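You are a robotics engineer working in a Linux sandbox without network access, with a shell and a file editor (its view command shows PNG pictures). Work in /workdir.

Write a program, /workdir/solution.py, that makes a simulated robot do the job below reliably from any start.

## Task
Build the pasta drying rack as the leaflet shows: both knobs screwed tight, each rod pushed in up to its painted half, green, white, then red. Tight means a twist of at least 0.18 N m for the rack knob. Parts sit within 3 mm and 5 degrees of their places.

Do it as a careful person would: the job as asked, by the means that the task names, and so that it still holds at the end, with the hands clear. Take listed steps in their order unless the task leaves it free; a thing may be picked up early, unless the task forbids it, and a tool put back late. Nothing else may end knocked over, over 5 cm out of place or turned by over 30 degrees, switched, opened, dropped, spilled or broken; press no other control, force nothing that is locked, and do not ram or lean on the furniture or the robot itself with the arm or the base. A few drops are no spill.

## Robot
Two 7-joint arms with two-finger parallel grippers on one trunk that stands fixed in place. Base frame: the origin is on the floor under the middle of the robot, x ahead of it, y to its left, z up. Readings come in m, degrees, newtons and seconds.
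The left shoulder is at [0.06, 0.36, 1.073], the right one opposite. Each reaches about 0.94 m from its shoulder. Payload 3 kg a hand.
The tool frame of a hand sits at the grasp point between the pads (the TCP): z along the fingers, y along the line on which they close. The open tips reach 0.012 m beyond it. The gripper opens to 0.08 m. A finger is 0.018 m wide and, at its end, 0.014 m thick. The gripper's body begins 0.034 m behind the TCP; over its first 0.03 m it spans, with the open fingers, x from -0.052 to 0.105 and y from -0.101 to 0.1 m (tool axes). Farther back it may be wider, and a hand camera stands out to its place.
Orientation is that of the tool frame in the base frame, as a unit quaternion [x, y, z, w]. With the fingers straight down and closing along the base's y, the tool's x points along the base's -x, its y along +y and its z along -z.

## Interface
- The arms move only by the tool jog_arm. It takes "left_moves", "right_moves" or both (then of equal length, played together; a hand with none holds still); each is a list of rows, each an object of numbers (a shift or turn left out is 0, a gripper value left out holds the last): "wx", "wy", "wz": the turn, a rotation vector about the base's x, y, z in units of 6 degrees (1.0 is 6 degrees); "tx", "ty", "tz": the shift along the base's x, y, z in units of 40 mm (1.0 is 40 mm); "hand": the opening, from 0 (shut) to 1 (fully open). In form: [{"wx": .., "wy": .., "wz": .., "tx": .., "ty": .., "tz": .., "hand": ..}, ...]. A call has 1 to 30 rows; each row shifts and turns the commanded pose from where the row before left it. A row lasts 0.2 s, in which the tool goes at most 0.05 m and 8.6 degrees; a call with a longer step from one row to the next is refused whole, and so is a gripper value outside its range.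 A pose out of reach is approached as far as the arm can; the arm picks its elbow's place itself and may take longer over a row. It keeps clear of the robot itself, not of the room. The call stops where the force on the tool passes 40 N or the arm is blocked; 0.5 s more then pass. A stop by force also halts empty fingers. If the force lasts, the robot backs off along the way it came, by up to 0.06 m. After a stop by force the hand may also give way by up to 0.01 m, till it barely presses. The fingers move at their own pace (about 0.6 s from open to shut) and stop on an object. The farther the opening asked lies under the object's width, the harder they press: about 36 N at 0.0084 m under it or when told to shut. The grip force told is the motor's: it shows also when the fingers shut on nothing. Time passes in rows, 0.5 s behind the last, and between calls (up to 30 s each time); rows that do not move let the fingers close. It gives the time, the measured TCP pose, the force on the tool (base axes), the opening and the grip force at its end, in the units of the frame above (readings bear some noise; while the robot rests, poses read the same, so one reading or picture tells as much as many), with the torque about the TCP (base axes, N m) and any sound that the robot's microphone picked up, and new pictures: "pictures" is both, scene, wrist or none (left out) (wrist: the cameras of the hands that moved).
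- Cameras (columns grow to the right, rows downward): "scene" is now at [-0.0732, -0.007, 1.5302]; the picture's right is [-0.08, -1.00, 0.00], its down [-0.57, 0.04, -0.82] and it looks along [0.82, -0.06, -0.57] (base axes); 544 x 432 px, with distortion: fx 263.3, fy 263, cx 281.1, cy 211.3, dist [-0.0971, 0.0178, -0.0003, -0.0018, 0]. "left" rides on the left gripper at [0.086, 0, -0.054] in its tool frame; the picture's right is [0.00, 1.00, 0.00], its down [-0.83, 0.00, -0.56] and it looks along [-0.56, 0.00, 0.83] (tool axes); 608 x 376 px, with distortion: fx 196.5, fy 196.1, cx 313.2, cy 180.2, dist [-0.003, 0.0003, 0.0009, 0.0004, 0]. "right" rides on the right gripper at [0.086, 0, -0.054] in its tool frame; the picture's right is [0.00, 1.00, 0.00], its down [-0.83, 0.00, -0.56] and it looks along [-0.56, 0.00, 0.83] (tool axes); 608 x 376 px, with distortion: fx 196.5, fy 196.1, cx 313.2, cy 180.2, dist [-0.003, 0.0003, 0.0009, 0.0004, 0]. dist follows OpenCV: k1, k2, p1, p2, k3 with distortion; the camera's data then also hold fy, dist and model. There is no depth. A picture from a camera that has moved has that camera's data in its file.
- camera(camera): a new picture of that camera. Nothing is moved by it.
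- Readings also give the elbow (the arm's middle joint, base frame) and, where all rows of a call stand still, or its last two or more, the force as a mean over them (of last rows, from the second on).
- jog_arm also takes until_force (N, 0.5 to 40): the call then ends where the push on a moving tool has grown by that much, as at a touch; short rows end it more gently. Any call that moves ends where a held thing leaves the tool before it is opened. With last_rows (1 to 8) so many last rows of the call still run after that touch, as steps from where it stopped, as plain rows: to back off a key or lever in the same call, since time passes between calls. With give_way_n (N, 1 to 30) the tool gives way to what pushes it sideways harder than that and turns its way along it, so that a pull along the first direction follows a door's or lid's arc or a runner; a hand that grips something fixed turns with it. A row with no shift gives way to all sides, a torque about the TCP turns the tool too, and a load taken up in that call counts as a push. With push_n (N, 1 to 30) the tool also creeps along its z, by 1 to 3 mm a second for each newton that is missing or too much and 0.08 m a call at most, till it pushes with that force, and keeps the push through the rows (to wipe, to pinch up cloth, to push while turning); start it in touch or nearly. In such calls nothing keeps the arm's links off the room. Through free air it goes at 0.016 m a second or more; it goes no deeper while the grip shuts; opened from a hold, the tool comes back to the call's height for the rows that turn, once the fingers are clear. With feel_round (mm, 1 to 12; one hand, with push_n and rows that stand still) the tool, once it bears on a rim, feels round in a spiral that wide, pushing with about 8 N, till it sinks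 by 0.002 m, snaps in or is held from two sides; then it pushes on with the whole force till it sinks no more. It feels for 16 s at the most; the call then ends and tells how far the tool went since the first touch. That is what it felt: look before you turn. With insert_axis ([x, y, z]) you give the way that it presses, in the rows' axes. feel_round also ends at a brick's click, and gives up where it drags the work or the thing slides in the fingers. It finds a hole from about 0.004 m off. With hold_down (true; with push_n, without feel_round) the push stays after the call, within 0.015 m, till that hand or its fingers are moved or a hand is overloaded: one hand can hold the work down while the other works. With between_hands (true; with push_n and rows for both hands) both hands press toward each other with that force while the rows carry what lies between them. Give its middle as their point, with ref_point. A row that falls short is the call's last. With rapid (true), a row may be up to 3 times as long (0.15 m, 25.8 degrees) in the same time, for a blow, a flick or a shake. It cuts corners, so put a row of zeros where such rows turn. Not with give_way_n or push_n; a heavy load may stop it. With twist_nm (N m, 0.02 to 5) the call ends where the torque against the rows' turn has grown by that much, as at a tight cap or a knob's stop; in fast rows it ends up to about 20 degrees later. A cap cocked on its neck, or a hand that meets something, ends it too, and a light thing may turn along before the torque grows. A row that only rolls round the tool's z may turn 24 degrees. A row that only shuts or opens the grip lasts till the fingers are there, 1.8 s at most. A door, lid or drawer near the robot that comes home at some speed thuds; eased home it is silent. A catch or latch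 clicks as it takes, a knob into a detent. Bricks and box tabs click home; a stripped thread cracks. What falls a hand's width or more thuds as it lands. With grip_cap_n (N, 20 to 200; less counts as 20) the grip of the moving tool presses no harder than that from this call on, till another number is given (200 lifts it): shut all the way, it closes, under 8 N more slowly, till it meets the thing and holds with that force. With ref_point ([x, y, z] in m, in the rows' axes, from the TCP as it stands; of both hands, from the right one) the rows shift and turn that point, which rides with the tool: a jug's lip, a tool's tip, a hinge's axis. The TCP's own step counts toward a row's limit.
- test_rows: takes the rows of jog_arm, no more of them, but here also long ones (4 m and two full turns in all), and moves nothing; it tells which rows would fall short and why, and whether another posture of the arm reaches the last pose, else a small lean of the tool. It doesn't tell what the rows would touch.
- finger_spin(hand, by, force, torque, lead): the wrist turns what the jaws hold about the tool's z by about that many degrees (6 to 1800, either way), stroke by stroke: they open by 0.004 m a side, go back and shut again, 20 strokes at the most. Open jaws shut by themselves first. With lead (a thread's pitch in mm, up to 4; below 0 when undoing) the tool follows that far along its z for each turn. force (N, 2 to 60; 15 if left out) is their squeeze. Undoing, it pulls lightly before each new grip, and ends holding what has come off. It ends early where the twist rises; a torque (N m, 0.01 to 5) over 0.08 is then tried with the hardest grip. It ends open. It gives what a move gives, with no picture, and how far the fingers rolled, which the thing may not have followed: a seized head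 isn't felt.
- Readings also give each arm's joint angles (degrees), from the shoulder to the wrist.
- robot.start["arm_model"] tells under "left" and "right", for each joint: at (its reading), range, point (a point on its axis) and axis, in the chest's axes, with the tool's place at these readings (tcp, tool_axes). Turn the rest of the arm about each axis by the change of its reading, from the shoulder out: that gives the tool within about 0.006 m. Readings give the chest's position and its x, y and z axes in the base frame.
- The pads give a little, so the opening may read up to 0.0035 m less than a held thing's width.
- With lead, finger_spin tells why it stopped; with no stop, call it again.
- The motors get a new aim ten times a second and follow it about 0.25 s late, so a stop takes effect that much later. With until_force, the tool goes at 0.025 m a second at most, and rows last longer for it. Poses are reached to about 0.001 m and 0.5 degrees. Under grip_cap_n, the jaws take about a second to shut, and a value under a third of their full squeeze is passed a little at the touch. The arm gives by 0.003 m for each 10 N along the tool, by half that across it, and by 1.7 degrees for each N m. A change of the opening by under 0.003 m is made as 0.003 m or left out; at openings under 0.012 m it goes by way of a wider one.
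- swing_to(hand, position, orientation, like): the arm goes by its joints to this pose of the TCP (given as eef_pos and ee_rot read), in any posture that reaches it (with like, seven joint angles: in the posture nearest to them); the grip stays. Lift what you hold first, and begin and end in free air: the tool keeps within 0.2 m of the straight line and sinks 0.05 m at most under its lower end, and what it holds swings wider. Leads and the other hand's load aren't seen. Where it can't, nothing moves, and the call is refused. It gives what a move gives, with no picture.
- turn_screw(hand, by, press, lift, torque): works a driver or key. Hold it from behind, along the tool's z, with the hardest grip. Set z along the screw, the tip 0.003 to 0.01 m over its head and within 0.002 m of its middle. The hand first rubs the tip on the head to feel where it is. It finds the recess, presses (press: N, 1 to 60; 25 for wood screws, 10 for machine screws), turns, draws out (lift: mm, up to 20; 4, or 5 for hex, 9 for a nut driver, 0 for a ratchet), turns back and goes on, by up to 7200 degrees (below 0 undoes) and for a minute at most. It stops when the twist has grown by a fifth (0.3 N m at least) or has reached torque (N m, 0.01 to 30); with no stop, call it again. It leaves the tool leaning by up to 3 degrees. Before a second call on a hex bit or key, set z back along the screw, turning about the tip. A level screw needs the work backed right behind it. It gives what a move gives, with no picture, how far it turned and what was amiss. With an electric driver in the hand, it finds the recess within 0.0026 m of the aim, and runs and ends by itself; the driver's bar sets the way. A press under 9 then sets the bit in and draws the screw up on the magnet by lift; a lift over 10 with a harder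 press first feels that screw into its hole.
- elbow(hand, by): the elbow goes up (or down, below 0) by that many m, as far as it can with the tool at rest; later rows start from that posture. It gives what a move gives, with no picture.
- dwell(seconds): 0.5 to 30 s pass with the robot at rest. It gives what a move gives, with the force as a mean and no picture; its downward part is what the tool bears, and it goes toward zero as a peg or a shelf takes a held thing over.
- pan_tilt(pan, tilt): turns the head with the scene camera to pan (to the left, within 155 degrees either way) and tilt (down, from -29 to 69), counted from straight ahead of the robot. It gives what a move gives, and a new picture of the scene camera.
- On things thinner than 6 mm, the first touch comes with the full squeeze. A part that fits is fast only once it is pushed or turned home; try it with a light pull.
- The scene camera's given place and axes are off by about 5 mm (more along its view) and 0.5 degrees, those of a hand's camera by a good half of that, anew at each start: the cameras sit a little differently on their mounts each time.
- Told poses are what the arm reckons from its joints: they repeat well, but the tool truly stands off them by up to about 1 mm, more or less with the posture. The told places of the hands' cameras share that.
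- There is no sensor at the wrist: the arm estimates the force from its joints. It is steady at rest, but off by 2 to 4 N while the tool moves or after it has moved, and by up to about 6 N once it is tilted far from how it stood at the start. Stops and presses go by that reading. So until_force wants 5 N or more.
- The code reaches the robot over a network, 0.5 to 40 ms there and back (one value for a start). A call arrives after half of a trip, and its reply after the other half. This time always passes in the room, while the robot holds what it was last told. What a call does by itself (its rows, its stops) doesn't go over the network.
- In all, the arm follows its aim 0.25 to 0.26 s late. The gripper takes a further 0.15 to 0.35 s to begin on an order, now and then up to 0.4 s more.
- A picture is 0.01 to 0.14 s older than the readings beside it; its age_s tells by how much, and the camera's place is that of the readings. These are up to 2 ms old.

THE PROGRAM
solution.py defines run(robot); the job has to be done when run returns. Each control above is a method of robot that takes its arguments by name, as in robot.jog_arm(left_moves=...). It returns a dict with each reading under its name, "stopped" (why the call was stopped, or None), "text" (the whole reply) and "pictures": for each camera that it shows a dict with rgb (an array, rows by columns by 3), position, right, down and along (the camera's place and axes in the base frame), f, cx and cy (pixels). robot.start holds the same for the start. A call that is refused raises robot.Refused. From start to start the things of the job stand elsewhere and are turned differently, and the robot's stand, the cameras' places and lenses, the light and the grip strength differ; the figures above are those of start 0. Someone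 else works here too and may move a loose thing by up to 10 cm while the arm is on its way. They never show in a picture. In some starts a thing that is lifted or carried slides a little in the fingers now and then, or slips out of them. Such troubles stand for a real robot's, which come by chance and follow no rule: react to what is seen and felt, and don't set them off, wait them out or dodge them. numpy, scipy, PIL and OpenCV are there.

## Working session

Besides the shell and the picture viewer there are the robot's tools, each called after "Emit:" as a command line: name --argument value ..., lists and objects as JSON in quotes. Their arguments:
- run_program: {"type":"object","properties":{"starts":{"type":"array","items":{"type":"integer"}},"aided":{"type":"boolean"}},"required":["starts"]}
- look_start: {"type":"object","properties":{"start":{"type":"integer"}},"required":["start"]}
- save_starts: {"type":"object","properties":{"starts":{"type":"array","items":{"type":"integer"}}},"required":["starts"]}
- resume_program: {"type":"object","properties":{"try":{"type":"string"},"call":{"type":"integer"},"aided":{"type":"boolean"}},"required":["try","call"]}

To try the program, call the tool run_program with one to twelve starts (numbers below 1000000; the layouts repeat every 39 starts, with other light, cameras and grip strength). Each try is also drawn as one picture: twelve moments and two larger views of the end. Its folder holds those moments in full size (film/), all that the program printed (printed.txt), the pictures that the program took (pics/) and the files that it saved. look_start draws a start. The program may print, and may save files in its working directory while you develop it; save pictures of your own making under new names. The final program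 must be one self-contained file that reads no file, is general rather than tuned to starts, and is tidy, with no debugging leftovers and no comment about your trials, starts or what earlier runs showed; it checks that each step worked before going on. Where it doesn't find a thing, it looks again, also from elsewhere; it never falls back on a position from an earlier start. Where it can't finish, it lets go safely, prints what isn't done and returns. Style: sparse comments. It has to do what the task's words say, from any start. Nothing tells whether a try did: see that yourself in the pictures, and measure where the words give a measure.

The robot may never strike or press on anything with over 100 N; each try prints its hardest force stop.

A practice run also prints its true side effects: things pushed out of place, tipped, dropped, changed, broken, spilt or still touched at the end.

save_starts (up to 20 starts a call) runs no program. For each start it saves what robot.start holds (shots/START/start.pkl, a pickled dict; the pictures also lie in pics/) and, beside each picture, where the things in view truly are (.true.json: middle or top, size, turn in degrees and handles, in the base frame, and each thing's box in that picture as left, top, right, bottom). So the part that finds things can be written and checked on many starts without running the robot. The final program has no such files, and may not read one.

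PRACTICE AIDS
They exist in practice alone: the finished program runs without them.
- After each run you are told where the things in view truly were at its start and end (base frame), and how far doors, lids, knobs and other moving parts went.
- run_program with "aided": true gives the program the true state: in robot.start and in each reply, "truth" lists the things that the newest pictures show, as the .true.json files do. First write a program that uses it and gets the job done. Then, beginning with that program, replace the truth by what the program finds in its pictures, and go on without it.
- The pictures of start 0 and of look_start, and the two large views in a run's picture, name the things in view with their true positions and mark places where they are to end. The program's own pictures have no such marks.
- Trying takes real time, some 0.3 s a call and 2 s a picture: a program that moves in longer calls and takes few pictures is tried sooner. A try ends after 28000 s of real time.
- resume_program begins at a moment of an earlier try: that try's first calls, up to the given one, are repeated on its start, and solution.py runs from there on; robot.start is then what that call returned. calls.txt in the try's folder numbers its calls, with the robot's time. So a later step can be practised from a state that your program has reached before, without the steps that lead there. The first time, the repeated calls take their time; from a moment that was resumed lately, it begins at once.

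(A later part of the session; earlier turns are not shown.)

Emit:
run_program --starts '[0,7,13,16]' --aided true

```text
start 0: the program ran to its end; ended at 30 s after 25 calls; force stops 0; side effects: rack post0 is still touched; picture: runs/011_start0/film.png
truly, at the start (base frame, m): rack post middle [0.739, 0.298, 0.89], turned -90.0 degrees; rack post middle [0.811, 0.298, 0.89], turned -90.0 degrees; rack rail middle [0.682, 0.033, 0.797], turned -90.0 degrees; green drying rod middle [0.715, -0.21, 0.79], turned -91.0 degrees; green drying rod middle [0.712, -0.352, 0.79], turned -91.0 degrees; white drying rod middle [0.715, -0.174, 0.79], turned -91.0 degrees; white drying rod middle [0.714, -0.282, 0.79], turned -91.0 degrees; white drying rod middle [0.712, -0.39, 0.79], turned -91.0 degrees; red drying rod middle [0.714, -0.246, 0.79], turned -91.0 degrees; red drying rod middle [0.713, -0.318, 0.79], turned -91.0 degrees; rack knob middle [0.66, 0.378, 0.807], turned -90.0 degrees; rack knob middle [0.66, 0.298, 0.807], turned -90.0 degrees; rail board middle [0.682, 0.033, 0.771], turned -90.0 degrees; pasta rack base middle [0.82, 0.033, 0.779], turned -90.0 degrees; post board middle [0.735, 0.353, 0.783], turned -90.0 degrees; rod board middle [0.714, -0.281, 0.774], turned -91.0 degrees
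truly, at the end (base frame, m): rack post middle [0.823, -0.107, 0.942], turned -90.0 degrees; rack post middle [0.811, 0.298, 0.89], turned -90.0 degrees; rack rail middle [0.682, 0.033, 0.797], turned -90.0 degrees; green drying rod middle [0.715, -0.21, 0.79], turned -91.0 degrees; green drying rod middle [0.712, -0.352, 0.79], turned -91.0 degrees; white drying rod middle [0.715, -0.174, 0.79], turned -91.0 degrees; white drying rod middle [0.714, -0.282, 0.79], turned -91.0 degrees; white drying rod middle [0.712, -0.39, 0.79], turned -91.0 degrees; red drying rod middle [0.714, -0.246, 0.79], turned -91.0 degrees; red drying rod middle [0.713, -0.318, 0.79], turned -91.0 degrees; pasta rack base middle [0.82, 0.033, 0.779], turned -90.0 degrees; pasta rack leaflet middle [1.045, 0.033, 0.893], turned -90.0 degrees; rail board middle [0.682, 0.033, 0.771], turned -90.0 degrees; rod board middle [0.714, -0.281, 0.774], turned -91.0 degrees
CRASH Failed('the rack is not where it was') at call 25

start 7: the program ran to its end; ended at 55 s after 39 calls; force stops 0; side effects: none; picture: runs/011_start7/film.png
truly, at the start (base frame, m): rack post middle [0.789, 0.298, 0.89], turned -90.0 degrees; rack post middle [0.861, 0.298, 0.89], turned -90.0 degrees; rack rail middle [0.732, 0.033, 0.797], turned -90.0 degrees; green drying rod middle [0.808, -0.21, 0.79], turned -89.0 degrees; green drying rod middle [0.809, -0.352, 0.79], turned -89.0 degrees; white drying rod middle [0.807, -0.174, 0.79], turned -89.0 degrees; white drying rod middle [0.808, -0.282, 0.79], turned -89.0 degrees; white drying rod middle [0.81, -0.39, 0.79], turned -89.0 degrees; red drying rod middle [0.808, -0.246, 0.79], turned -89.0 degrees; red drying rod middle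 [0.809, -0.318, 0.79], turned -89.0 degrees; rack knob middle [0.71, 0.378, 0.807], turned -90.0 degrees; rack knob middle [0.71, 0.298, 0.807], turned -90.0 degrees; post board middle [0.785, 0.353, 0.783], turned -90.0 degrees; rod board middle [0.808, -0.281, 0.774], turned -89.0 degrees; rail board middle [0.732, 0.033, 0.771], turned -90.0 degrees
truly, at the end (base frame, m): rack post middle [0.789, 0.298, 0.89], turned -90.0 degrees; rack post middle [0.861, 0.298, 0.89], turned -90.0 degrees; rack rail middle [0.71, 0.033, 0.797], turned -90.0 degrees; green drying rod middle [0.808, -0.21, 0.79], turned -89.0 degrees; green drying rod middle [0.809, -0.352, 0.79], turned -89.0 degrees; white drying rod middle [0.807, -0.174, 0.79], turned -89.0 degrees; white drying rod middle [0.808, -0.282, 0.79], turned -89.0 degrees; white drying rod middle [0.81, -0.39, 0.79], turned -89.0 degrees; red drying rod middle [0.808, -0.246, 0.79], turned -89.0 degrees; red drying rod middle [0.809, -0.318, 0.79], turned -89.0 degrees; rack knob middle [0.71, 0.378, 0.807], turned -90.0 degrees; rack knob middle [0.71, 0.298, 0.807], turned -90.0 degrees; rail board middle [0.73, 0.033, 0.771], turned -90.0 degrees; pasta rack base middle [0.841, 0.033, 0.779], turned -88.0 degrees; pasta rack leaflet middle [1.095, 0.033, 0.893], turned -90.0 degrees; post board middle [0.785, 0.353, 0.783], turned -90.0 degrees
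CRASH Failed('the base stays out of reach') at call 39

start 13: the program ran to its end; ended at 89 s after 69 calls; force stops 0; side effects: none; picture: runs/011_start13/film.png
truly, at the start (base frame, m): rack post middle [0.724, 0.445, 0.89], turned -88.0 degrees; rack post middle [0.796, 0.447, 0.89], turned -88.0 degrees; rack rail middle [0.682, 0.183, 0.797], turned -90.0 degrees; green drying rod middle [0.735, -0.066, 0.79], turned -90.0 degrees; green drying rod middle [0.735, -0.208, 0.79], turned -90.0 degrees; white drying rod middle [0.735, -0.03, 0.79], turned -90.0 degrees; white drying rod middle [0.735, -0.138, 0.79], turned -90.0 degrees; white drying rod middle [0.735, -0.246, 0.79], turned -90.0 degrees; red drying rod middle [0.735, -0.102, 0.79], turned -90.0 degrees; red drying rod middle [0.735, -0.174, 0.79], turned -90.0 degrees; rack knob middle [0.642, 0.523, 0.807], turned -88.0 degrees; rack knob middle [0.645, 0.443, 0.807], turned -88.0 degrees; rod board middle [0.735, -0.137, 0.774], turned -90.0 degrees; rail board middle [0.682, 0.183, 0.771], turned -90.0 degrees; pasta rack base middle [0.82, 0.183, 0.779], turned -90.0 degrees; post board middle [0.718, 0.5, 0.783], turned -88.0 degrees
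truly, at the end (base frame, m): rack post middle [0.82, 0.043, 0.881], turned -90.0 degrees; rack post middle [0.82, 0.323, 0.881], turned -90.0 degrees; rack rail middle [0.821, 0.183, 0.973], turned -90.0 degrees; green drying rod middle [0.735, -0.066, 0.79], turned -90.0 degrees; green drying rod middle [0.735, -0.208, 0.79], turned -90.0 degrees; white drying rod middle [0.735, -0.03, 0.79], turned -90.0 degrees; white drying rod middle [0.735, -0.138, 0.79], turned -90.0 degrees; white drying rod middle [0.735, -0.246, 0.79], turned -90.0 degrees; red drying rod middle [0.735, -0.102, 0.79], turned -90.0 degrees; red drying rod middle [0.735, -0.174, 0.79], turned -90.0 degrees; rack knob middle [0.642, 0.523, 0.807], turned -88.0 degrees; rack knob middle [0.645, 0.443, 0.807], turned -88.0 degrees; rail board middle [0.682, 0.183, 0.771], turned -90.0 degrees; post board middle [0.718, 0.5, 0.783], turned -88.0 degrees; pasta rack base middle [0.82, 0.183, 0.779], turned -90.0 degrees

start 16: the program ran to its end; ended at 98 s after 75 calls; force stops 0; side effects: none; picture: runs/011_start16/film.png
truly, at the start (base frame, m): rack post middle [0.789, 0.448, 0.89], turned -90.0 degrees; rack post middle [0.861, 0.448, 0.89], turned -90.0 degrees; rack rail middle [0.732, 0.183, 0.797], turned -90.0 degrees; green drying rod middle [0.767, -0.06, 0.79], turned -92.0 degrees; green drying rod middle [0.762, -0.202, 0.79], turned -92.0 degrees; white drying rod middle [0.768, -0.024, 0.79], turned -92.0 degrees; white drying rod middle [0.764, -0.132, 0.79], turned -92.0 degrees; white drying rod middle [0.761, -0.24, 0.79], turned -92.0 degrees; red drying rod middle [0.765, -0.096, 0.79], turned -92.0 degrees; red drying rod middle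 [0.763, -0.168, 0.79], turned -92.0 degrees; rack knob middle [0.71, 0.528, 0.807], turned -90.0 degrees; rack knob middle [0.71, 0.448, 0.807], turned -90.0 degrees; rail board middle [0.732, 0.183, 0.771], turned -90.0 degrees
truly, at the end (base frame, m): rack post middle [0.859, 0.043, 0.881], turned -88.0 degrees; rack post middle [0.85, 0.323, 0.881], turned -88.0 degrees; rack rail middle [0.729, 0.183, 0.797], turned -90.0 degrees; green drying rod middle [0.767, -0.06, 0.79], turned -92.0 degrees; green drying rod middle [0.762, -0.202, 0.79], turned -92.0 degrees; white drying rod middle [0.768, -0.024, 0.79], turned -92.0 degrees; white drying rod middle [0.764, -0.132, 0.79], turned -92.0 degrees; white drying rod middle [0.761, -0.24, 0.79], turned -92.0 degrees; red drying rod middle [0.765, -0.096, 0.79], turned -92.0 degrees; red drying rod middle [0.763, -0.168, 0.79], turned -92.0 degrees; rack knob middle [0.71, 0.528, 0.807], turned -90.0 degrees; rack knob middle [0.71, 0.448, 0.807], turned -90.0 degrees; rail board middle [0.732, 0.183, 0.771], turned -90.0 degrees; post board middle [0.785, 0.503, 0.783], turned -90.0 degrees; pasta rack base middle [0.854, 0.183, 0.779], turned -88.0 degrees
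CRASH Failed('something has been moved out of sight') at call 75
```

```bash
cd /workdir; cat parts/aid1.py
```

```text
import pickle
import numpy as np
import cv2
from scipy.spatial.transform import Rotation as Rot
DOWN = np.diag([-1.0, 1.0, -1.0])
X, Y, Z = np.eye(3)
SHOULDER = {'left': np.array([0.06, 0.36, 1.073]), 'right': np.array([0.06, -0.36, 1.073])}
PARK = {'left': np.array([0.5, 0.48, 1.1]), 'right': np.array([0.47, -0.42, 1.08])}
def rz(d): return Rot.from_euler('z', d, degrees=True).as_matrix()
def ry(d): return Rot.from_euler('y', d, degrees=True).as_matrix()
def rx(d): return Rot.from_euler('x', d, degrees=True).as_matrix()
def ori(lean=0, yaw=0, side=0): return rz(yaw) @ rx(side) @ ry(-lean) @ DOWN
def spare(h, p, R):
    v = p - 0.207 * R[:, 2] - SHOULDER[h]; a = v @ R[:, 2]
    return 0.716 - np.hypot(a, np.sqrt(v @ v - a * a) - 0.088)
def say(*a):
    with open('log.txt', 'a') as f: print(*a, file=f)
def fm(v, k=1): return '[' + ' '.join(('%.' + str(k) + 'f') % x for x in v) + ']'
class Lost(Exception): pass
class Bot:
    def __init__(s, robot):
        s.r = robot; s.last = robot.start; s.log = []; s.n = 0; s.T = {}
        s.cmd = {h: (s.pos(h), s.rot(h)) for h in ('left', 'right')}
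    def call(s, name, **kw):
        s.last = getattr(s.r, name)(**kw); s.n += 1
        return s.last
    def pos(s, h): return np.array(s.last[h + '_eef_pos'])
    def rot(s, h): return Rot.from_quat(s.last[h + '_ee_rot']).as_matrix()
    def go(s, h, *way, step=0.048, turn=8.4, hand=None, tag='', **kw):
        p0, R0 = s.cmd[h]; rows = []; poses = [(p0, R0)]
        for p, R in way:
            R = R0 if R is None else R; p = np.array(p, float)
            d = p - p0; w = Rot.from_matrix(R @ R0.T).as_rotvec(degrees=True)
            n = int(max(1, np.ceil(np.linalg.norm(d) / step), np.ceil(np.linalg.norm(w) / turn)))
            for i in range(1, n + 1):
                rows.append(dict(zip(['tx', 'ty', 'tz', 'wx', 'wy', 'wz'], map(float, np.r_[d / n / 0.04, w / n / 6]))))
                poses.append((p0 + d * i / n, Rot.from_rotvec(w * i / n, degrees=True).as_matrix() @ R0))
            p0, R0 = p, R
        if hand is not None: rows[0]['hand'] = hand
        ok = True
        for i in range(0, len(rows), 30):
            s.call('jog_arm', **{h + '_moves': rows[i:i + 30]}, **kw)
            if s.last['stopped'] or 'out of reach' in s.last['text']: ok = False; break
        s.cmd[h] = (p0, R0); s.show(h, tag)
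        if not ok:
            if "row's line" in s.last['text'] and 'until_force' in kw:
                a = poses[0][0]; u = (p0 - a) / np.linalg.norm(p0 - a)
                s.cmd[h] = (a + u * ((s.pos(h) - a) @ u), R0)
            else: s.cmd[h] = (s.pos(h), s.rot(h))
            if 'left the tool' in s.last['text']: raise Lost()
        return ok
    def show(s, h, tag=''):
        L = s.last; p, R = s.cmd[h]
        known = ('t:', 'left_', 'right_', 'chest', 'head', 'left joints allow', 'right joints allow')
        extra = ' | '.join(l for l in L['text'].split('\n') if not l.startswith(known))
        say(s.n, 't%.0f' % L['t'], h[0], tag, fm(s.pos(h) * 1000), 'e', fm((s.pos(h) - p) * 1000), fm(Rot.from_matrix(s.rot(h) @ R.T).as_rotvec(degrees=True)), 'F', fm(L[h + '_contact_force'], 0), 'Tz', L[h + '_wrist_torque'][2], 'o%.1f' % (L[h + '_opening'] * 1000), 'q', fm(L[h + '_joint angles'], 0), extra)
    def grip(s, h, v, **kw):
        s.call('jog_arm', **{h + '_moves': [{'hand': v}]}, **kw); s.show(h, 'grip')
    def snap(s, cam, tag=''):
        out = s.r.camera(camera=cam); s.n += 1
        p = dict(out['pictures'][cam]); p['cam'] = cam; p['tag'] = tag; p['n'] = s.n
        p['state'] = {k: v for k, v in s.last.items() if k not in ('pictures', 'arm_model', 'truth')}
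        p['truth'] = out['truth']
        p['png'] = cv2.imencode('.png', p.pop('rgb'))[1]
        pickle.dump(p, open('snap_%03d.pkl' % s.n, 'wb'))
        s.truth = out['truth']
        for t in s.truth: s.T[t['name']] = t
        return p
    def all(s, name): return [t for t in s.truth if name in t['name']]
    def near(s, name, p):
        t = min(s.all(name), key=lambda t: np.linalg.norm(np.array(t['centre']) - p))
        say('    ', t['name'], t['centre'], t['yaw'], t['tilt'], t['foot_top_z'])
        return np.array(t['centre']), t
def base(b):
    t = b.T['pasta rack base']; return np.array([*t['centre'][:2], 0]), t['yaw'] + 90
def survey(b):
    b.go('right', ([0.56, -0.25, 1.1], ori(0, 10)), tag='survey'); b.snap('right', 'survey')
    b.go('left', ([0.6, 0.2, 1.1], ori(0, 0)), tag='survey'); b.snap('left', 'survey'); b.snap('scene', 'survey')
    y = b.T['rack rail']['centre'][1]
    b.go('right', (PARK['right'], ori()))
    b.go('left', ([0.66, y + 0.05, 1.04], ori(10, -35))); b.snap('left', 'survey2')
    b.go('left', ([0.66, y, 0.98], ori(15, 0))); b.snap('left', 'base')
def drag(b):
    h = 'left'
    for k in range(3):
        c, yaw = base(b)
        if c[0] < 0.83: break
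        p = c + [-0.03, 0, 0.795]; R = ori(-32, -165)
        if k == 0: b.go(h, (p + [-0.1, 0, 0.25], ori(0, -80)), (p + [-0.07, 0, 0.22], ori(-20, -165)), hand=0)
        b.go(h, (p + 0.015 * Z, R)); b.snap(h, 'drag0')
        b.go(h, (p - 0.01 * Z, R), step=0.003, until_force=6, tag='touch')
        p = b.cmd[h][0] - (0.007 + 0.003 * k) * Z
        b.go(h, (p, R), tag='press')
        p = p + (0.824 - c[0]) * X
        b.go(h, (p, R), step=0.006, tag='drag')
        b.go(h, (p + 0.08 * Z, R)); b.snap(h, 'drag1'); b.near('base', c); b.near('rail board', c)
        if base(b)[0][0] < 0.83 or k == 2:
            b.go(h, (p + [-0.07, 0, 0.22], ori(-20, -165)), (p + [-0.1, 0, 0.25], ori(0, -80)), ([0.66, c[1], 1.0], ori(15)), hand=1); b.snap(h, 'base')
def post(b, side, off):
    h = 'left'
    loose = [t for t in b.all('rack post') if t['foot_top_z'][0] > 0.772 or t['tilt'] > 5]
    t = min(loose, key=lambda t: t['centre'][0]); q = np.array(t['centre'])
    for k in range(3):
        R = ori(47, t['yaw'] + 90); g = np.array([q[0], q[1], 0.956])
        b.go(h, (g + [-0.07, 0, 0.09], R), (g + [-0.04, 0, 0.045], R), hand=1); b.snap(h, 'post_pre')
        q2, t = b.near('rack post', q)
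        if np.linalg.norm(q2 - q) < 0.004: break
        q = q2
    b.go(h, (g, R), step=0.02); b.grip(h, 0); b.snap(h, 'post_grip')
    b.go(h, (g + 0.02 * Z, R), (g + 0.055 * Z, R), step=0.015, tag='lift')
    c, yaw = base(b); R = ori(47, yaw); s = c + rz(yaw) @ (0.14 * side * Y) + 0.947 * Z
    b.go(h, (g + [-0.02, -0.06, 0.06], R), (s + [-0.05, 0, 0.06], R)); b.snap(h, 'post_carry')
    b.go(h, (s + 0.04 * Z, R)); b.snap(h, 'post_hover')
    c, yaw = base(b); R = ori(47, yaw); s = c + rz(yaw) @ (0.14 * side * Y) + 0.947 * Z
    q, t = b.near('rack post', s)
    for o in (off, 0 * off):
        b.go(h, (s + 0.037 * Z + o, R), tag='off %s' % o)
        b.go(h, (s - 0.006 * Z + o, R), step=0.004, until_force=6, tag='insert')
        if b.pos(h)[2] < 0.952: break
    b.grip(h, 1); b.go(h, (s + [-0.05, 0, 0.05], R), (s + [-0.12, 0, 0.1], ori(30, -0))); b.snap(h, 'post_done'); b.near('rack post', s); b.near('base', s)
    b.go(h, ([0.68, c[1] + 0.18, 1.08], ori(20))); b.snap(h, 'overview')
def rail(b, off):
    h = 'left'
    q, t = b.near('rack rail', np.zeros(3))
    b.go(h, ([q[0] - 0.04, q[1], 0.97], ori(0))); b.snap(h, 'rail_pre'); q, t = b.near('rack rail', q)
    yaw = t['yaw'] + 90; R = ori(-35, 90 + yaw); g = q + rz(yaw) @ (0.0175 * Y); g[2] = 0.806
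    b.go(h, (g + 0.15 * Z, ori(0, 90)), (g + 0.07 * Z, R), hand=0.6); b.snap(h, 'rail_pre2'); b.near('rack rail', q)
    b.go(h, (g, R), step=0.02); b.grip(h, 0); b.snap(h, 'rail_grip')
    c, yaw = base(b); s = c + rz(yaw) @ (0.0175 * Y) + 0.982 * Z
    b.go(h, (g + 0.04 * Z, R), step=0.01, tag='lift'); R = ori(-35, 90 + yaw)
    b.go(h, (g + 0.23 * Z, R), (s + 0.047 * Z, R)); b.snap(h, 'rail_hover')
    b.go('right', (c + [-0.09, -0.25, 1.04], ori(35, 35))); b.snap('right', 'rail_hover'); b.near('rack rail', s)
    for o in (off, 0 * off):
        b.go(h, (s + 0.044 * Z + o, R), tag='off %s' % o)
        b.go(h, (s - 0.006 * Z + o, R), step=0.004, until_force=6, tag='insert')
        if b.pos(h)[2] < 0.988: break
    b.grip(h, 0.6); b.go(h, (s + [-0.01, 0.01, 0.06], R), (s + [-0.15, 0.1, 0.09], ori(0, 45)), (s + [-0.2, 0.2, 0.09], ori(0))); b.snap('right', 'rail_done'); b.near('rack rail', s); b.near('base', s)
    b.go('right', (PARK['right'], ori()))
def stroke_range(p, side, yaw0):
    az = np.degrees(np.arctan2(p[1] - 0.36, p[0] - 0.06)); best = None
    for lean in (0, 15, 25, 35, 45):
        def ok(a): return spare('left', p, ori(lean, a)) > 0.005 and (lean <= 25 or side * (a - yaw0) < 55)
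        lim = (80, 170) if lean == 0 else (80, 80)
        hi = lo = az
        if not ok(az): continue
        while hi < az + lim[0] and ok(hi + 2): hi += 2
        while lo > az - lim[1] and ok(lo - 2): lo -= 2
        if best is None or hi - lo > best[1] - best[2] + 8: best = (lean, hi, lo)
    return best
def knob(b, side, off, hard):
    h = 'left'; c, yaw = base(b); s = c + rz(yaw) @ (0.14 * side * Y) + 1.0135 * Z
    lean, hi, lo = stroke_range(s, side, yaw); say('range', lean, hi, lo)
    l0 = min(lean, 35); az = np.degrees(np.arctan2(s[1] - 0.36, s[0] - 0.06))
    b.go(h, ([0.6, c[1] + 0.3, 1.07], ori(0)), ([0.62, c[1] + 0.3, 0.95], ori(0)), hand=0.7); b.snap(h, 'knob_look')
    t = min([t for t in b.all('knob') if t['centre'][2] < 0.9], key=lambda t: t['centre'][1] * side); q = np.array(t['centre'])
    R = ori(l0, -25 if l0 else 0)
    for k in range(3):
        g = np.array([q[0], q[1], 0.812])
        b.go(h, (g + 0.05 * Z, R)); b.snap(h, 'knob_pre'); q2, t = b.near('knob', q)
        if np.linalg.norm(q2 - q) < 0.004: break
        q = q2
    b.go(h, (g, R), step=0.02); b.grip(h, 0, grip_cap_n=200); b.snap(h, 'knob_grip')
    b.go(h, (g + 0.03 * Z, R), step=0.01, tag='lift')
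    a0 = hi if lean == l0 else az + 22; R1 = ori(l0, a0)
    b.go(h, (g + 0.24 * Z, R), (s + [-0.05, 0, 0.03], ori(l0, az))); b.snap(h, 'knob_carry')
    b.go(h, (s + 0.008 * Z, ori(l0, az))); b.snap(h, 'knob_hover'); b.near('knob', s); b.near('base', s)
    b.go(h, (s + 0.005 * Z + off, R1), tag='off %s' % off); b.snap(h, 'knob_hover2')
    b.go(h, (s - 0.006 * Z + off, R1), step=0.002, until_force=5, tag='touch')
    p = s.copy(); p[2] = b.cmd[h][0][2]; done = 0; first = True
    while done < 3000:
        l, a, e = (lean, hi, lo) if not first or lean == l0 else (l0, a0, az - 22)
        if not first:
            b.go(h, *[(p, ori(l, x)) for x in np.linspace(cur, a, 3)[1:]], turn=23 if lean == 0 else 20, rapid=lean > 0, tag='back'); b.grip(h, 0)
        first = False
        p1 = p - Z * 0.00125 * (a - e) / 360
        ok = b.go(h, ((p + p1) / 2, ori(l, (a + e) / 2)), (p1, ori(l, e)), turn=16 if lean == 0 else 8.4, twist_nm=0.3, tag='stroke %d' % done)
        w = Rot.from_matrix(b.rot(h) @ ori(l, (a + e) / 2).T).as_rotvec(degrees=True)[2]; cur = (a + e) / 2 + w
        done += a - cur; p = p - Z * 0.00125 * (a - cur) / 360
        if not ok:
            t1 = b.last['left_wrist_torque'][2]
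            b.snap(h, 'knob_turn'); q, t = b.near('knob', s)
            if t['foot_top_z'][0] < 0.9885 and t1 > 0.15: break
        b.grip(h, 0.58)
        if int(done / 500) != int((done - a + cur) / 500) or done < 200: b.snap(h, 'knob_turn'); q, t = b.near('knob', s); b.near('base', s)
        if np.linalg.norm(q - s) > 0.03: raise Lost()
    say('done', done)
    b.grip(h, 0.58); b.go(h, (p, ori(lean, (cur + hi) / 2)), (p, ori(lean, hi))); b.grip(h, 0, grip_cap_n=200 if hard else 20)
    for k in range(1, 9):
        b.go(h, (p, ori(lean, hi - 5 * k)), tag='tight')
        if k % 4 == 0: b.snap(h, 'knob_tight'); b.near('knob', s); b.near('base', s)
    b.grip(h, 0.7, grip_cap_n=200); b.go(h, (p + [-0.02, 0, 0.04], None), (p + [-0.15, 0.05, 0.06], ori(20))); b.snap(h, 'knob_done'); b.near('knob', s); b.near('base', s)
def rod(b, colour, k, off):
    c, yaw = base(b); u = rz(yaw) @ X; hole = c + rz(yaw) @ [-0.013, 0.105 - 0.035 * k, 0.973]
    best = None
    for t in b.rods:
        if colour not in t['name']: continue
        q = np.array(t['centre']); ry_ = t['yaw'] + 90; v = rz(ry_) @ X
        for h in ('right', 'left'):
            for gd in (0.055, 0.07, 0.088):
                for s0 in ((0,) if h == 'right' else (0, -14)):
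                    for s1 in ((0, 20, 40, 55) if h == 'right' else (0,)):
                        m = min(spare(h, q - v * (0.013 + gd), ori(20, ry_, s0)), spare(h, hole - u * gd, ori(20, yaw, s1)))
                        sc = min(m, 0.025) - 0.003 * (h == 'left') - 0.05 * gd - 0.00005 * (s1 - s0) + 0.01 * q[1]
                        if best is None or sc > best[0]: best = (sc, m, t, h, gd, s0, s1)
    sc, m, t, h, gd, s0, s1 = best; q = np.array(t['centre']); say('rod', colour, k, h, 'spare %.3f' % m, gd, s0, s1)
    o = 'left' if h == 'right' else 'right'
    if np.linalg.norm(b.cmd[o][0] - PARK[o]) > 0.01: b.go(o, (PARK[o], ori()))
    for i in range(3):
        ry_ = t['yaw'] + 90; v = rz(ry_) @ X; R = ori(20, ry_, s0); up = rz(ry_) @ rx(s0) @ Z
        g = q - v * (0.013 + gd) + 0.0035 * up
        if i == 0: b.go(h, ([0.6, b.cmd[h][0][1], 1.03], None), ([0.6, g[1], 0.95], R), (g + 0.07 * up, R), hand=0.29)
        else: b.go(h, (g + 0.07 * up, R))
        b.snap(h, 'rod_pre'); q2, t = b.near(colour, q)
        if np.linalg.norm(q2 - q) < 0.002: break
        q = q2
    b.go(h, (g, R), step=0.02); b.grip(h, 0); b.snap(h, 'rod_grip')
    b.go(h, (g + 0.04 * Z, R), step=0.012, tag='lift'); b.snap(h, 'rod_lift')
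    b.rods = [t for t in b.all('drying rod') if t['centre'][2] < 0.8]
    R = ori(20, yaw, s1); up = rz(yaw) @ rx(s1) @ Z; e = hole - u * gd + 0.0035 * up
    w = e - u * 0.141
    b.go(h, ([w[0] - 0.05, g[1], 0.93], None), (w + [-0.03, 0, 0.045], R), (w, R)); b.snap(h, 'rod_hover')
    q, t = b.near(colour, hole - u * 0.128); qr, t = b.near('rack rail', hole)
    for o in (off, 0 * off):
        b.go(h, (w + o, R), tag='off %s' % o)
        b.go(h, (w + o + u * 0.028, R), step=0.005, tag='enter'); b.snap(h, 'rod_enter'); q2, t = b.near('rack rail', hole)
        if np.linalg.norm(q2 - qr) < 0.004: break
    b.go(h, (e - u * 0.012, R), step=0.02); b.go(h, (e + u * 0.002, R), step=0.005, tag='home'); b.grip(h, 0.25)
    b.go(h, (e + 0.04 * up, R), (e + 0.06 * Z - 0.06 * u, ori(20, yaw, s1 / 2)), step=0.03, hand=0.25); b.snap(h, 'rod_done'); b.near(colour, hole); b.near('rack rail', hole)
def run(robot):
    b = Bot(robot); rng = np.random.default_rng(int(abs(robot.start['left_eef_pos'][0]) * 1e4))
    def off(ax, sizes): return np.eye(3)[rng.choice(ax)] * rng.choice(sizes) * rng.choice([-1, 1]) / 1000
    def step(f, *a):
        for k in range(2):
            say('==', f.__name__, a)
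            try: return f(b, *a)
            except Lost:
                h = min(('left', 'right'), key=lambda h: b.last[h + '_opening']); say('LOST', h)
                b.snap(h, 'lost'); b.go(h, (b.cmd[h][0] + 0.1 * Z, None), hand=1); b.snap(h, 'lost'); b.snap('scene', 'lost')
                for t in b.truth: say('      ', t['name'], t['centre'], t['yaw'], t['tilt'])
                if any(t['tilt'] > 10 for t in b.truth if 'rod' not in t['name']): raise
                b.rods = [t for t in b.all('drying rod') if t['centre'][2] < 0.82]
    survey(b); drag(b)
    step(post, -1, off([0, 1], [1.5, 2.5, 3.5])); step(post, 1, off([0, 1], [1.5, 2.5, 3.5]))
    step(rail, off([0, 1], [1.5, 2.5, 3.5]))
    step(knob, -1, off([0, 1], [0, 1.2, 2]), False); step(knob, 1, off([0, 1], [1.2, 2, 3]), rng.random() < 0.6)
    b.go('left', (PARK['left'], ori())); b.go('right', ([0.58, base(b)[0][1] - 0.3, 1.0], ori())); b.snap('right', 'rods')
    b.rods = b.all('drying rod')
    for k, colour in enumerate(['green'] * 2 + ['white'] * 3 + ['red'] * 2): step(rod, colour, k, off([1, 2], [0, 1.5, 2.5, 3.5]))
    b.go('right', (PARK['right'], ori())); b.snap('scene', 'end')
```

```bash
cd /workdir; cat lg.sh; cat snaps.py; cat dev.py; cut -c1-230 runs/011_start0/log.txt
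```

```text
#!/bin/bash
# lg.sh rundir from to
sed -n "$2,$3p" runs/$1/log.txt | sed -E -e 's/ q \[[^]]*\]//' -e 's/stopped in row ([0-9]+) \((left|right) hand\): /STOP\1 /' -e 's/the force on the tool changed by as much as was asked; the commanded pose.*/force/' -e 's/(left|right) hand out of reach.*/OOR/' | cut -c1-${4:-150}
import pickle,glob,cv2,numpy as np,sys
def load(run,tags=None,cam=None):
    out=[]
    for f in sorted(glob.glob(f'/workdir/runs/{run}/snap_*.pkl'),key=lambda f:int(f.split('_')[-1][:-4])):
        p=pickle.load(open(f,'rb'))
        if (tags is None or p['tag'] in tags) and (cam is None or p['cam']==cam):
            p['rgb']=cv2.imdecode(p.pop('png'),1); out.append(p)
    return out
def sheet(ims,out='/workdir/v/m.png',cols=3,labels=None,scale=1):
    H=max(i.shape[0] for i in ims);W=max(i.shape[1] for i in ims);R=(len(ims)+cols-1)//cols
    S=np.zeros((R*H,cols*W,3),np.uint8)
    for k,i in enumerate(ims):
        i=np.ascontiguousarray(i).copy()
        if labels: cv2.putText(i,str(labels[k]),(4,14),0,0.5,(255,255,0),1)
        S[k//cols*H:k//cols*H+i.shape[0],k%cols*W:k%cols*W+i.shape[1]]=i
    if scale!=1: S=cv2.resize(S,None,fx=scale,fy=scale,interpolation=cv2.INTER_AREA if scale<1 else cv2.INTER_CUBIC)
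    cv2.imwrite(out,S[...,::-1])
if __name__=='__main__':
    P=load(sys.argv[1],sys.argv[2].split(','))[:int(sys.argv[3]) if len(sys.argv)>3 else 9]
    sheet([p['rgb'] for p in P],labels=[f"{p['n']} {p['cam']} {p['tag']}" for p in P])
import glob,pickle,json,sys,time
src=''.join(open(f).read() for f in sorted(glob.glob('/workdir/src/[a-z]_*.py')))
exec(compile(src,'solution','exec'))
np.set_printoptions(precision=2, suppress=True, linewidth=200)
from snaps import load,sheet
def true_things(truth):
    out={}
    for t in truth:
        n=t['name']; c=np.array(t['centre']); R=turn(Z,t['yaw']+90); s=None
        if n=='pasta rack base': s,dz=BASE,None
        elif n=='post board': s,dz=POST_BOARD,None
        elif n=='rail board': s,dz=RAIL_BOARD,None
        elif n=='rod board': s,dz=ROD_BOARD,None
        elif n=='rack post': s,dz=POST,-0.1145
        elif n=='rack rail': s,dz=RAIL,0
        elif n=='rack knob': s,dz=KNOB,-0.0135
        elif 'drying rod' in n: s,dz=ROD[dict(green=GREEN,white=WHITE,red=RED)[n.split()[0]]],0; R=R@turn(Y,90-t['tilt'])
        if s is None: continue
        if dz is None: c[2]=TABLE
        else: c[2]+=dz
        th=Thing(s,move(c)@R); th.name=n; th.true=th.pose.copy(); out.setdefault(n.replace('pasta ','').replace('rack ','').replace(' drying rod',''),[]).append(th)
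    return out
def flat(T): return [t for v in T.values() for t in v]
def shot(i,cam):
    d=pickle.load(open(f'/workdir/shots/{i}/start.pkl','rb')); p=dict(d['pictures'][cam]); p['cam']=cam; p['state']=d
    p['truth']=json.load(open(f'/workdir/shots/{i}/pics/000_{cam}.true.json'))['things']; return p
GREY=np.array([140,143,150],np.float32)
def draw(view,things,scene,z=2,box=None):
    im=cv2.resize(np.clip(view.image,0,255).astype(np.uint8),None,fx=z,fy=z,interpolation=cv2.INTER_CUBIC)
    for t in things:
        e=Edges(view,t,scene,3)
        if not len(e.points): continue
        best=e.score[:,3:10].max(1)
        for p,b,c in zip(e.pixels,best,e.clear):
            cv2.circle(im,tuple(np.rint(((p+.5)*z-.5)*16).astype(int)),14,((0,255,0) if b>0.2 else (255,0,0)) if c else ((0,200,255) if b>0.2 else (255,0,255)),-1,cv2.LINE_AA,4)
    return im if box is None else im[box[1]*z:box[3]*z,box[0]*z:box[2]*z]
def tool(st,h):
    P=move(st[h+'_eef_pos']); P[:3,:3]=Rotation.from_quat(st[h+'_ee_rot']).as_matrix(); return P
def delta(a,b):
    d=inverse(a)@b; return np.r_[d[:3,3]*1000,Rotation.from_matrix(d[:3,:3]).as_rotvec(degrees=True)]
NOM=np.eye(4); NOM[:3]=[[0,-0.8267,-0.5626,0.086],[1,0,0,0],[0,-0.5626,0.8267,-0.054]]
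def mkview(p,mount=None):
    h=p['cam']; st=p['state']; hands=[Thing(gripper(st[k+'_opening']),tool(st,k)) for k in (h,'left' if h=='right' else 'right')]
    v=View(p,tool(st,h)@(NOM if mount is None else mount),hands,GREY); v.tool=tool(st,h); v.h=h; v.truth=p['truth']; return v
def mount_of(v): return inverse(v.tool)@v.pose
1 t1 r survey [560.0 -250.0 1100.5] e [0.0 0.0 0.5] [-0.2 0.2 -0.0] F [-1 -2 0] Tz -0.09 o80.0 q [4 -7 8 122 1 65 2] 
2 t2 l survey [599.9 199.7 1100.8] e [-0.1 -0.3 0.8] [-0.2 0.0 -0.1] F [1 -1 -1] Tz 0.1 o80.0 q [14 1 2 112 0 66 16] 
3 look left survey
4 look right survey
      fit 0.0s 
      fit 0.0s 
      fit 0.1s base 0.94 d5.1 err[1.8 -0.7] -0.1
      fit 0.3s pboard 0.96 d4.0 err[-0.3 -0.9] -0.3; post 0.95 d3.8 err[-0.6 -0.9 0.5] -0.3; post 0.86 d4.1 err[-0.6 -1.4 0.5] -0.3; knob 0.97 d3.5 err[-0.6 -0.5 0.5]; knob 0.93 d3.8 err[-0.1 -0.5 0.5]
      fit 0.1s dboard 0.55 d14.0 err[0.2 -5.0] 0.2
      fit 0.1s rboard 1.00 d2.9 err[1.1 -0.1] 0.1; rail 0.92 d2.9 err[1.1 -0.1 0.0] 0.1
5 t6 l survey [661.7 152.8 1060.4] e [-0.1 0.5 0.4] [-0.0 -0.2 -0.2] F [0 -0 -1] Tz -0.03 o80.0 q [12 11 6 109 7 50 -36] 
6 look left survey
7 t8 r survey [622.2 -228.4 1029.8] e [0.4 -0.7 -0.2] [0.2 -0.3 0.1] F [-2 -1 2] Tz -0.03 o80.0 q [5 2 6 126 14 41 -48] 
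8 look right survey
9 t10 r survey [582.2 -327.8 999.1] e [0.4 -0.1 -0.9] [0.1 0.2 -0.2] F [-0 0 2] Tz -0.06 o80.0 q [1 -3 3 136 -4 37 17] 
10 look right survey
11 t13 l survey [652.2 62.2 1020.8] e [0.4 -0.1 0.8] [-0.1 -0.2 0.2] F [-0 -2 -1] Tz 0.1 o80.0 q [32 21 -4 99 -10 58 79] 
12 look left survey
      fit 1.3s base 0.97 d1.9 err[0.0 -0.1] 0.1; pboard 0.98 d1.4 err[-0.2 0.5] 0.0; rboard 0.99 d1.2 err[-0.0 0.4] 0.1; dboard 0.67 d4.0 err[-0.6 -1.0] 0.2; rail 0.97 d1.1 err[0.0 -0.0 -0.0] 0.1; post 0.98 d1.5 err[-0.2 0.5 0.5] 
13 t16 r survey [480.3 -450.4 1098.9] e [0.3 -0.4 -1.1] [0.1 -0.2 0.1] F [-0 -1 0] Tz -0.01 o80.0 q [-5 -22 -7 137 -3 64 -10] 
14 t18 l set_post/overview [630.6 172.6 1080.6] e [0.6 -0.3 0.6] [-0.1 -0.1 -0.4] F [0 -1 -0] Tz 0.03 o80.0 q [22 2 -3 119 -6 45 23] 
15 look left set_post/overview
      fit 0.1s base 0.98 d0.9 err[0.1 0.8] -0.0
      fit 0.1s pboard 0.98 d0.5 err[-0.1 1.0] -0.1; post 0.92 d0.5 err[-0.1 1.0 0.5] -0.1; post 0.97 d0.4 err[-0.1 0.9 0.5] -0.1; knob 1.00 d0.6 err[-0.1 1.1 0.5]; knob 1.00 d0.6 err[-0.0 1.1 0.5]
      fit 0.1s rboard 1.00 d0.6 err[0.1 0.9] 0.1; rail 1.00 d0.6 err[0.2 0.5 -0.0] 0.1
16 t20 l set_post [679.2 299.5 1064.6] e [0.3 0.5 0.6] [0.0 0.2 -0.1] F [1 0 -1] Tz 0.11 o40.0 q [14 3 -5 131 42 6 -46] 
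17 t21 l set_post/pick [738.8 299.1 1034.8] e [-0.1 0.1 0.8] [0.0 0.2 0.0] F [2 -1 -0] Tz 0.07 o40.0 q [12 15 -3 119 46 6 -50] 
18 look left set_post/pick
      fit 0.0s post 0.98 d1.1 err[-1.1 1.0 1.1] -0.4
19 t23 l set_post/pick [737.8 299.2 984.7] e [0.0 0.5 0.9] [-0.2 -0.1 -0.0] F [2 0 0] Tz 0.0 o40.0 q [5 20 6 117 64 2 -69] 
20 t24 l set_post/pick [738.0 298.6 984.5] e [0.2 -0.1 0.7] [-0.2 -0.1 -0.2] F [2 0 0] Tz 0.01 o7.4 q [5 20 6 117 64 2 -69] 
21 t26 l set_post [737.6 298.6 1059.5] e [-0.2 -0.1 0.7] [-0.2 -0.1 -0.2] F [1 1 -2] Tz 0.02 o7.4 q [15 12 -7 120 43 9 -47] 
22 look left set_post
      fit 0.0s post 1.00 d0.3 err[-2.2 1.0 1.4] -0.6
      fit 0.0s post 1.00 d0.9 err[-2.2 1.0 1.4] -0.6
23 t29 l set_post [781.3 -104.8 1051.3] e [0.6 1.8 1.7] [-0.1 -0.1 0.1] F [1 -1 -3] Tz 0.0 o7.4 q [57 48 -33 72 15 25 16] 
24 t30 l set_post [820.9 -106.5 1036.9] e [0.2 0.1 2.3] [-0.3 -0.2 0.0] F [0 0 -1] Tz -0.04 o7.4 q [50 58 -30 57 16 30 16] 
25 look left put_down/measure
      fit 0.0s post 1.00 d1.4 err[-2.4 0.3 1.6] 0.1
      fit 0.0s post 1.00 d0.3 err[-2.4 0.3 1.7] 0.1
      fit 0.0s base 0.00 d0.0 err[0.1 0.8] -0.0
      fit 0.0s base 0.00 d0.0 err[0.1 0.8] -0.0
FAILED the rack is not where it was
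Traceback (most recent call last):
  File "solution.py", line 882, in run
    try: _run(SPY)
         ~~~~^^^^^
  File "solution.py", line 819, in run
    job.set_post(job.posts[0], -1)
    ~~~~~~~~~~~~^^^^^^^^^^^^^^^^^^
  File "solution.py", line 767, in set_post
    self.put_down(arm, seat, 0.041, measure)
    ~~~~~~~~~~~~~^^^^^^^^^^^^^^^^^^^^^^^^^^^
  File "solution.py", line 698, in put_down
    measure()
    ~~~~~~~^^
  File "solution.py", line 766, in measure
    self.see_rack(views)
    ~~~~~~~~~~~~~^^^^^^^
  File "solution.py", line 658, in see_rack
    raise Failed('the rack is not where it was')
<run_path>.Failed: the rack is not where it was

mount left [85.4 0.3 -55.4]
mount right [84.8 -0.6 -57.7]
```

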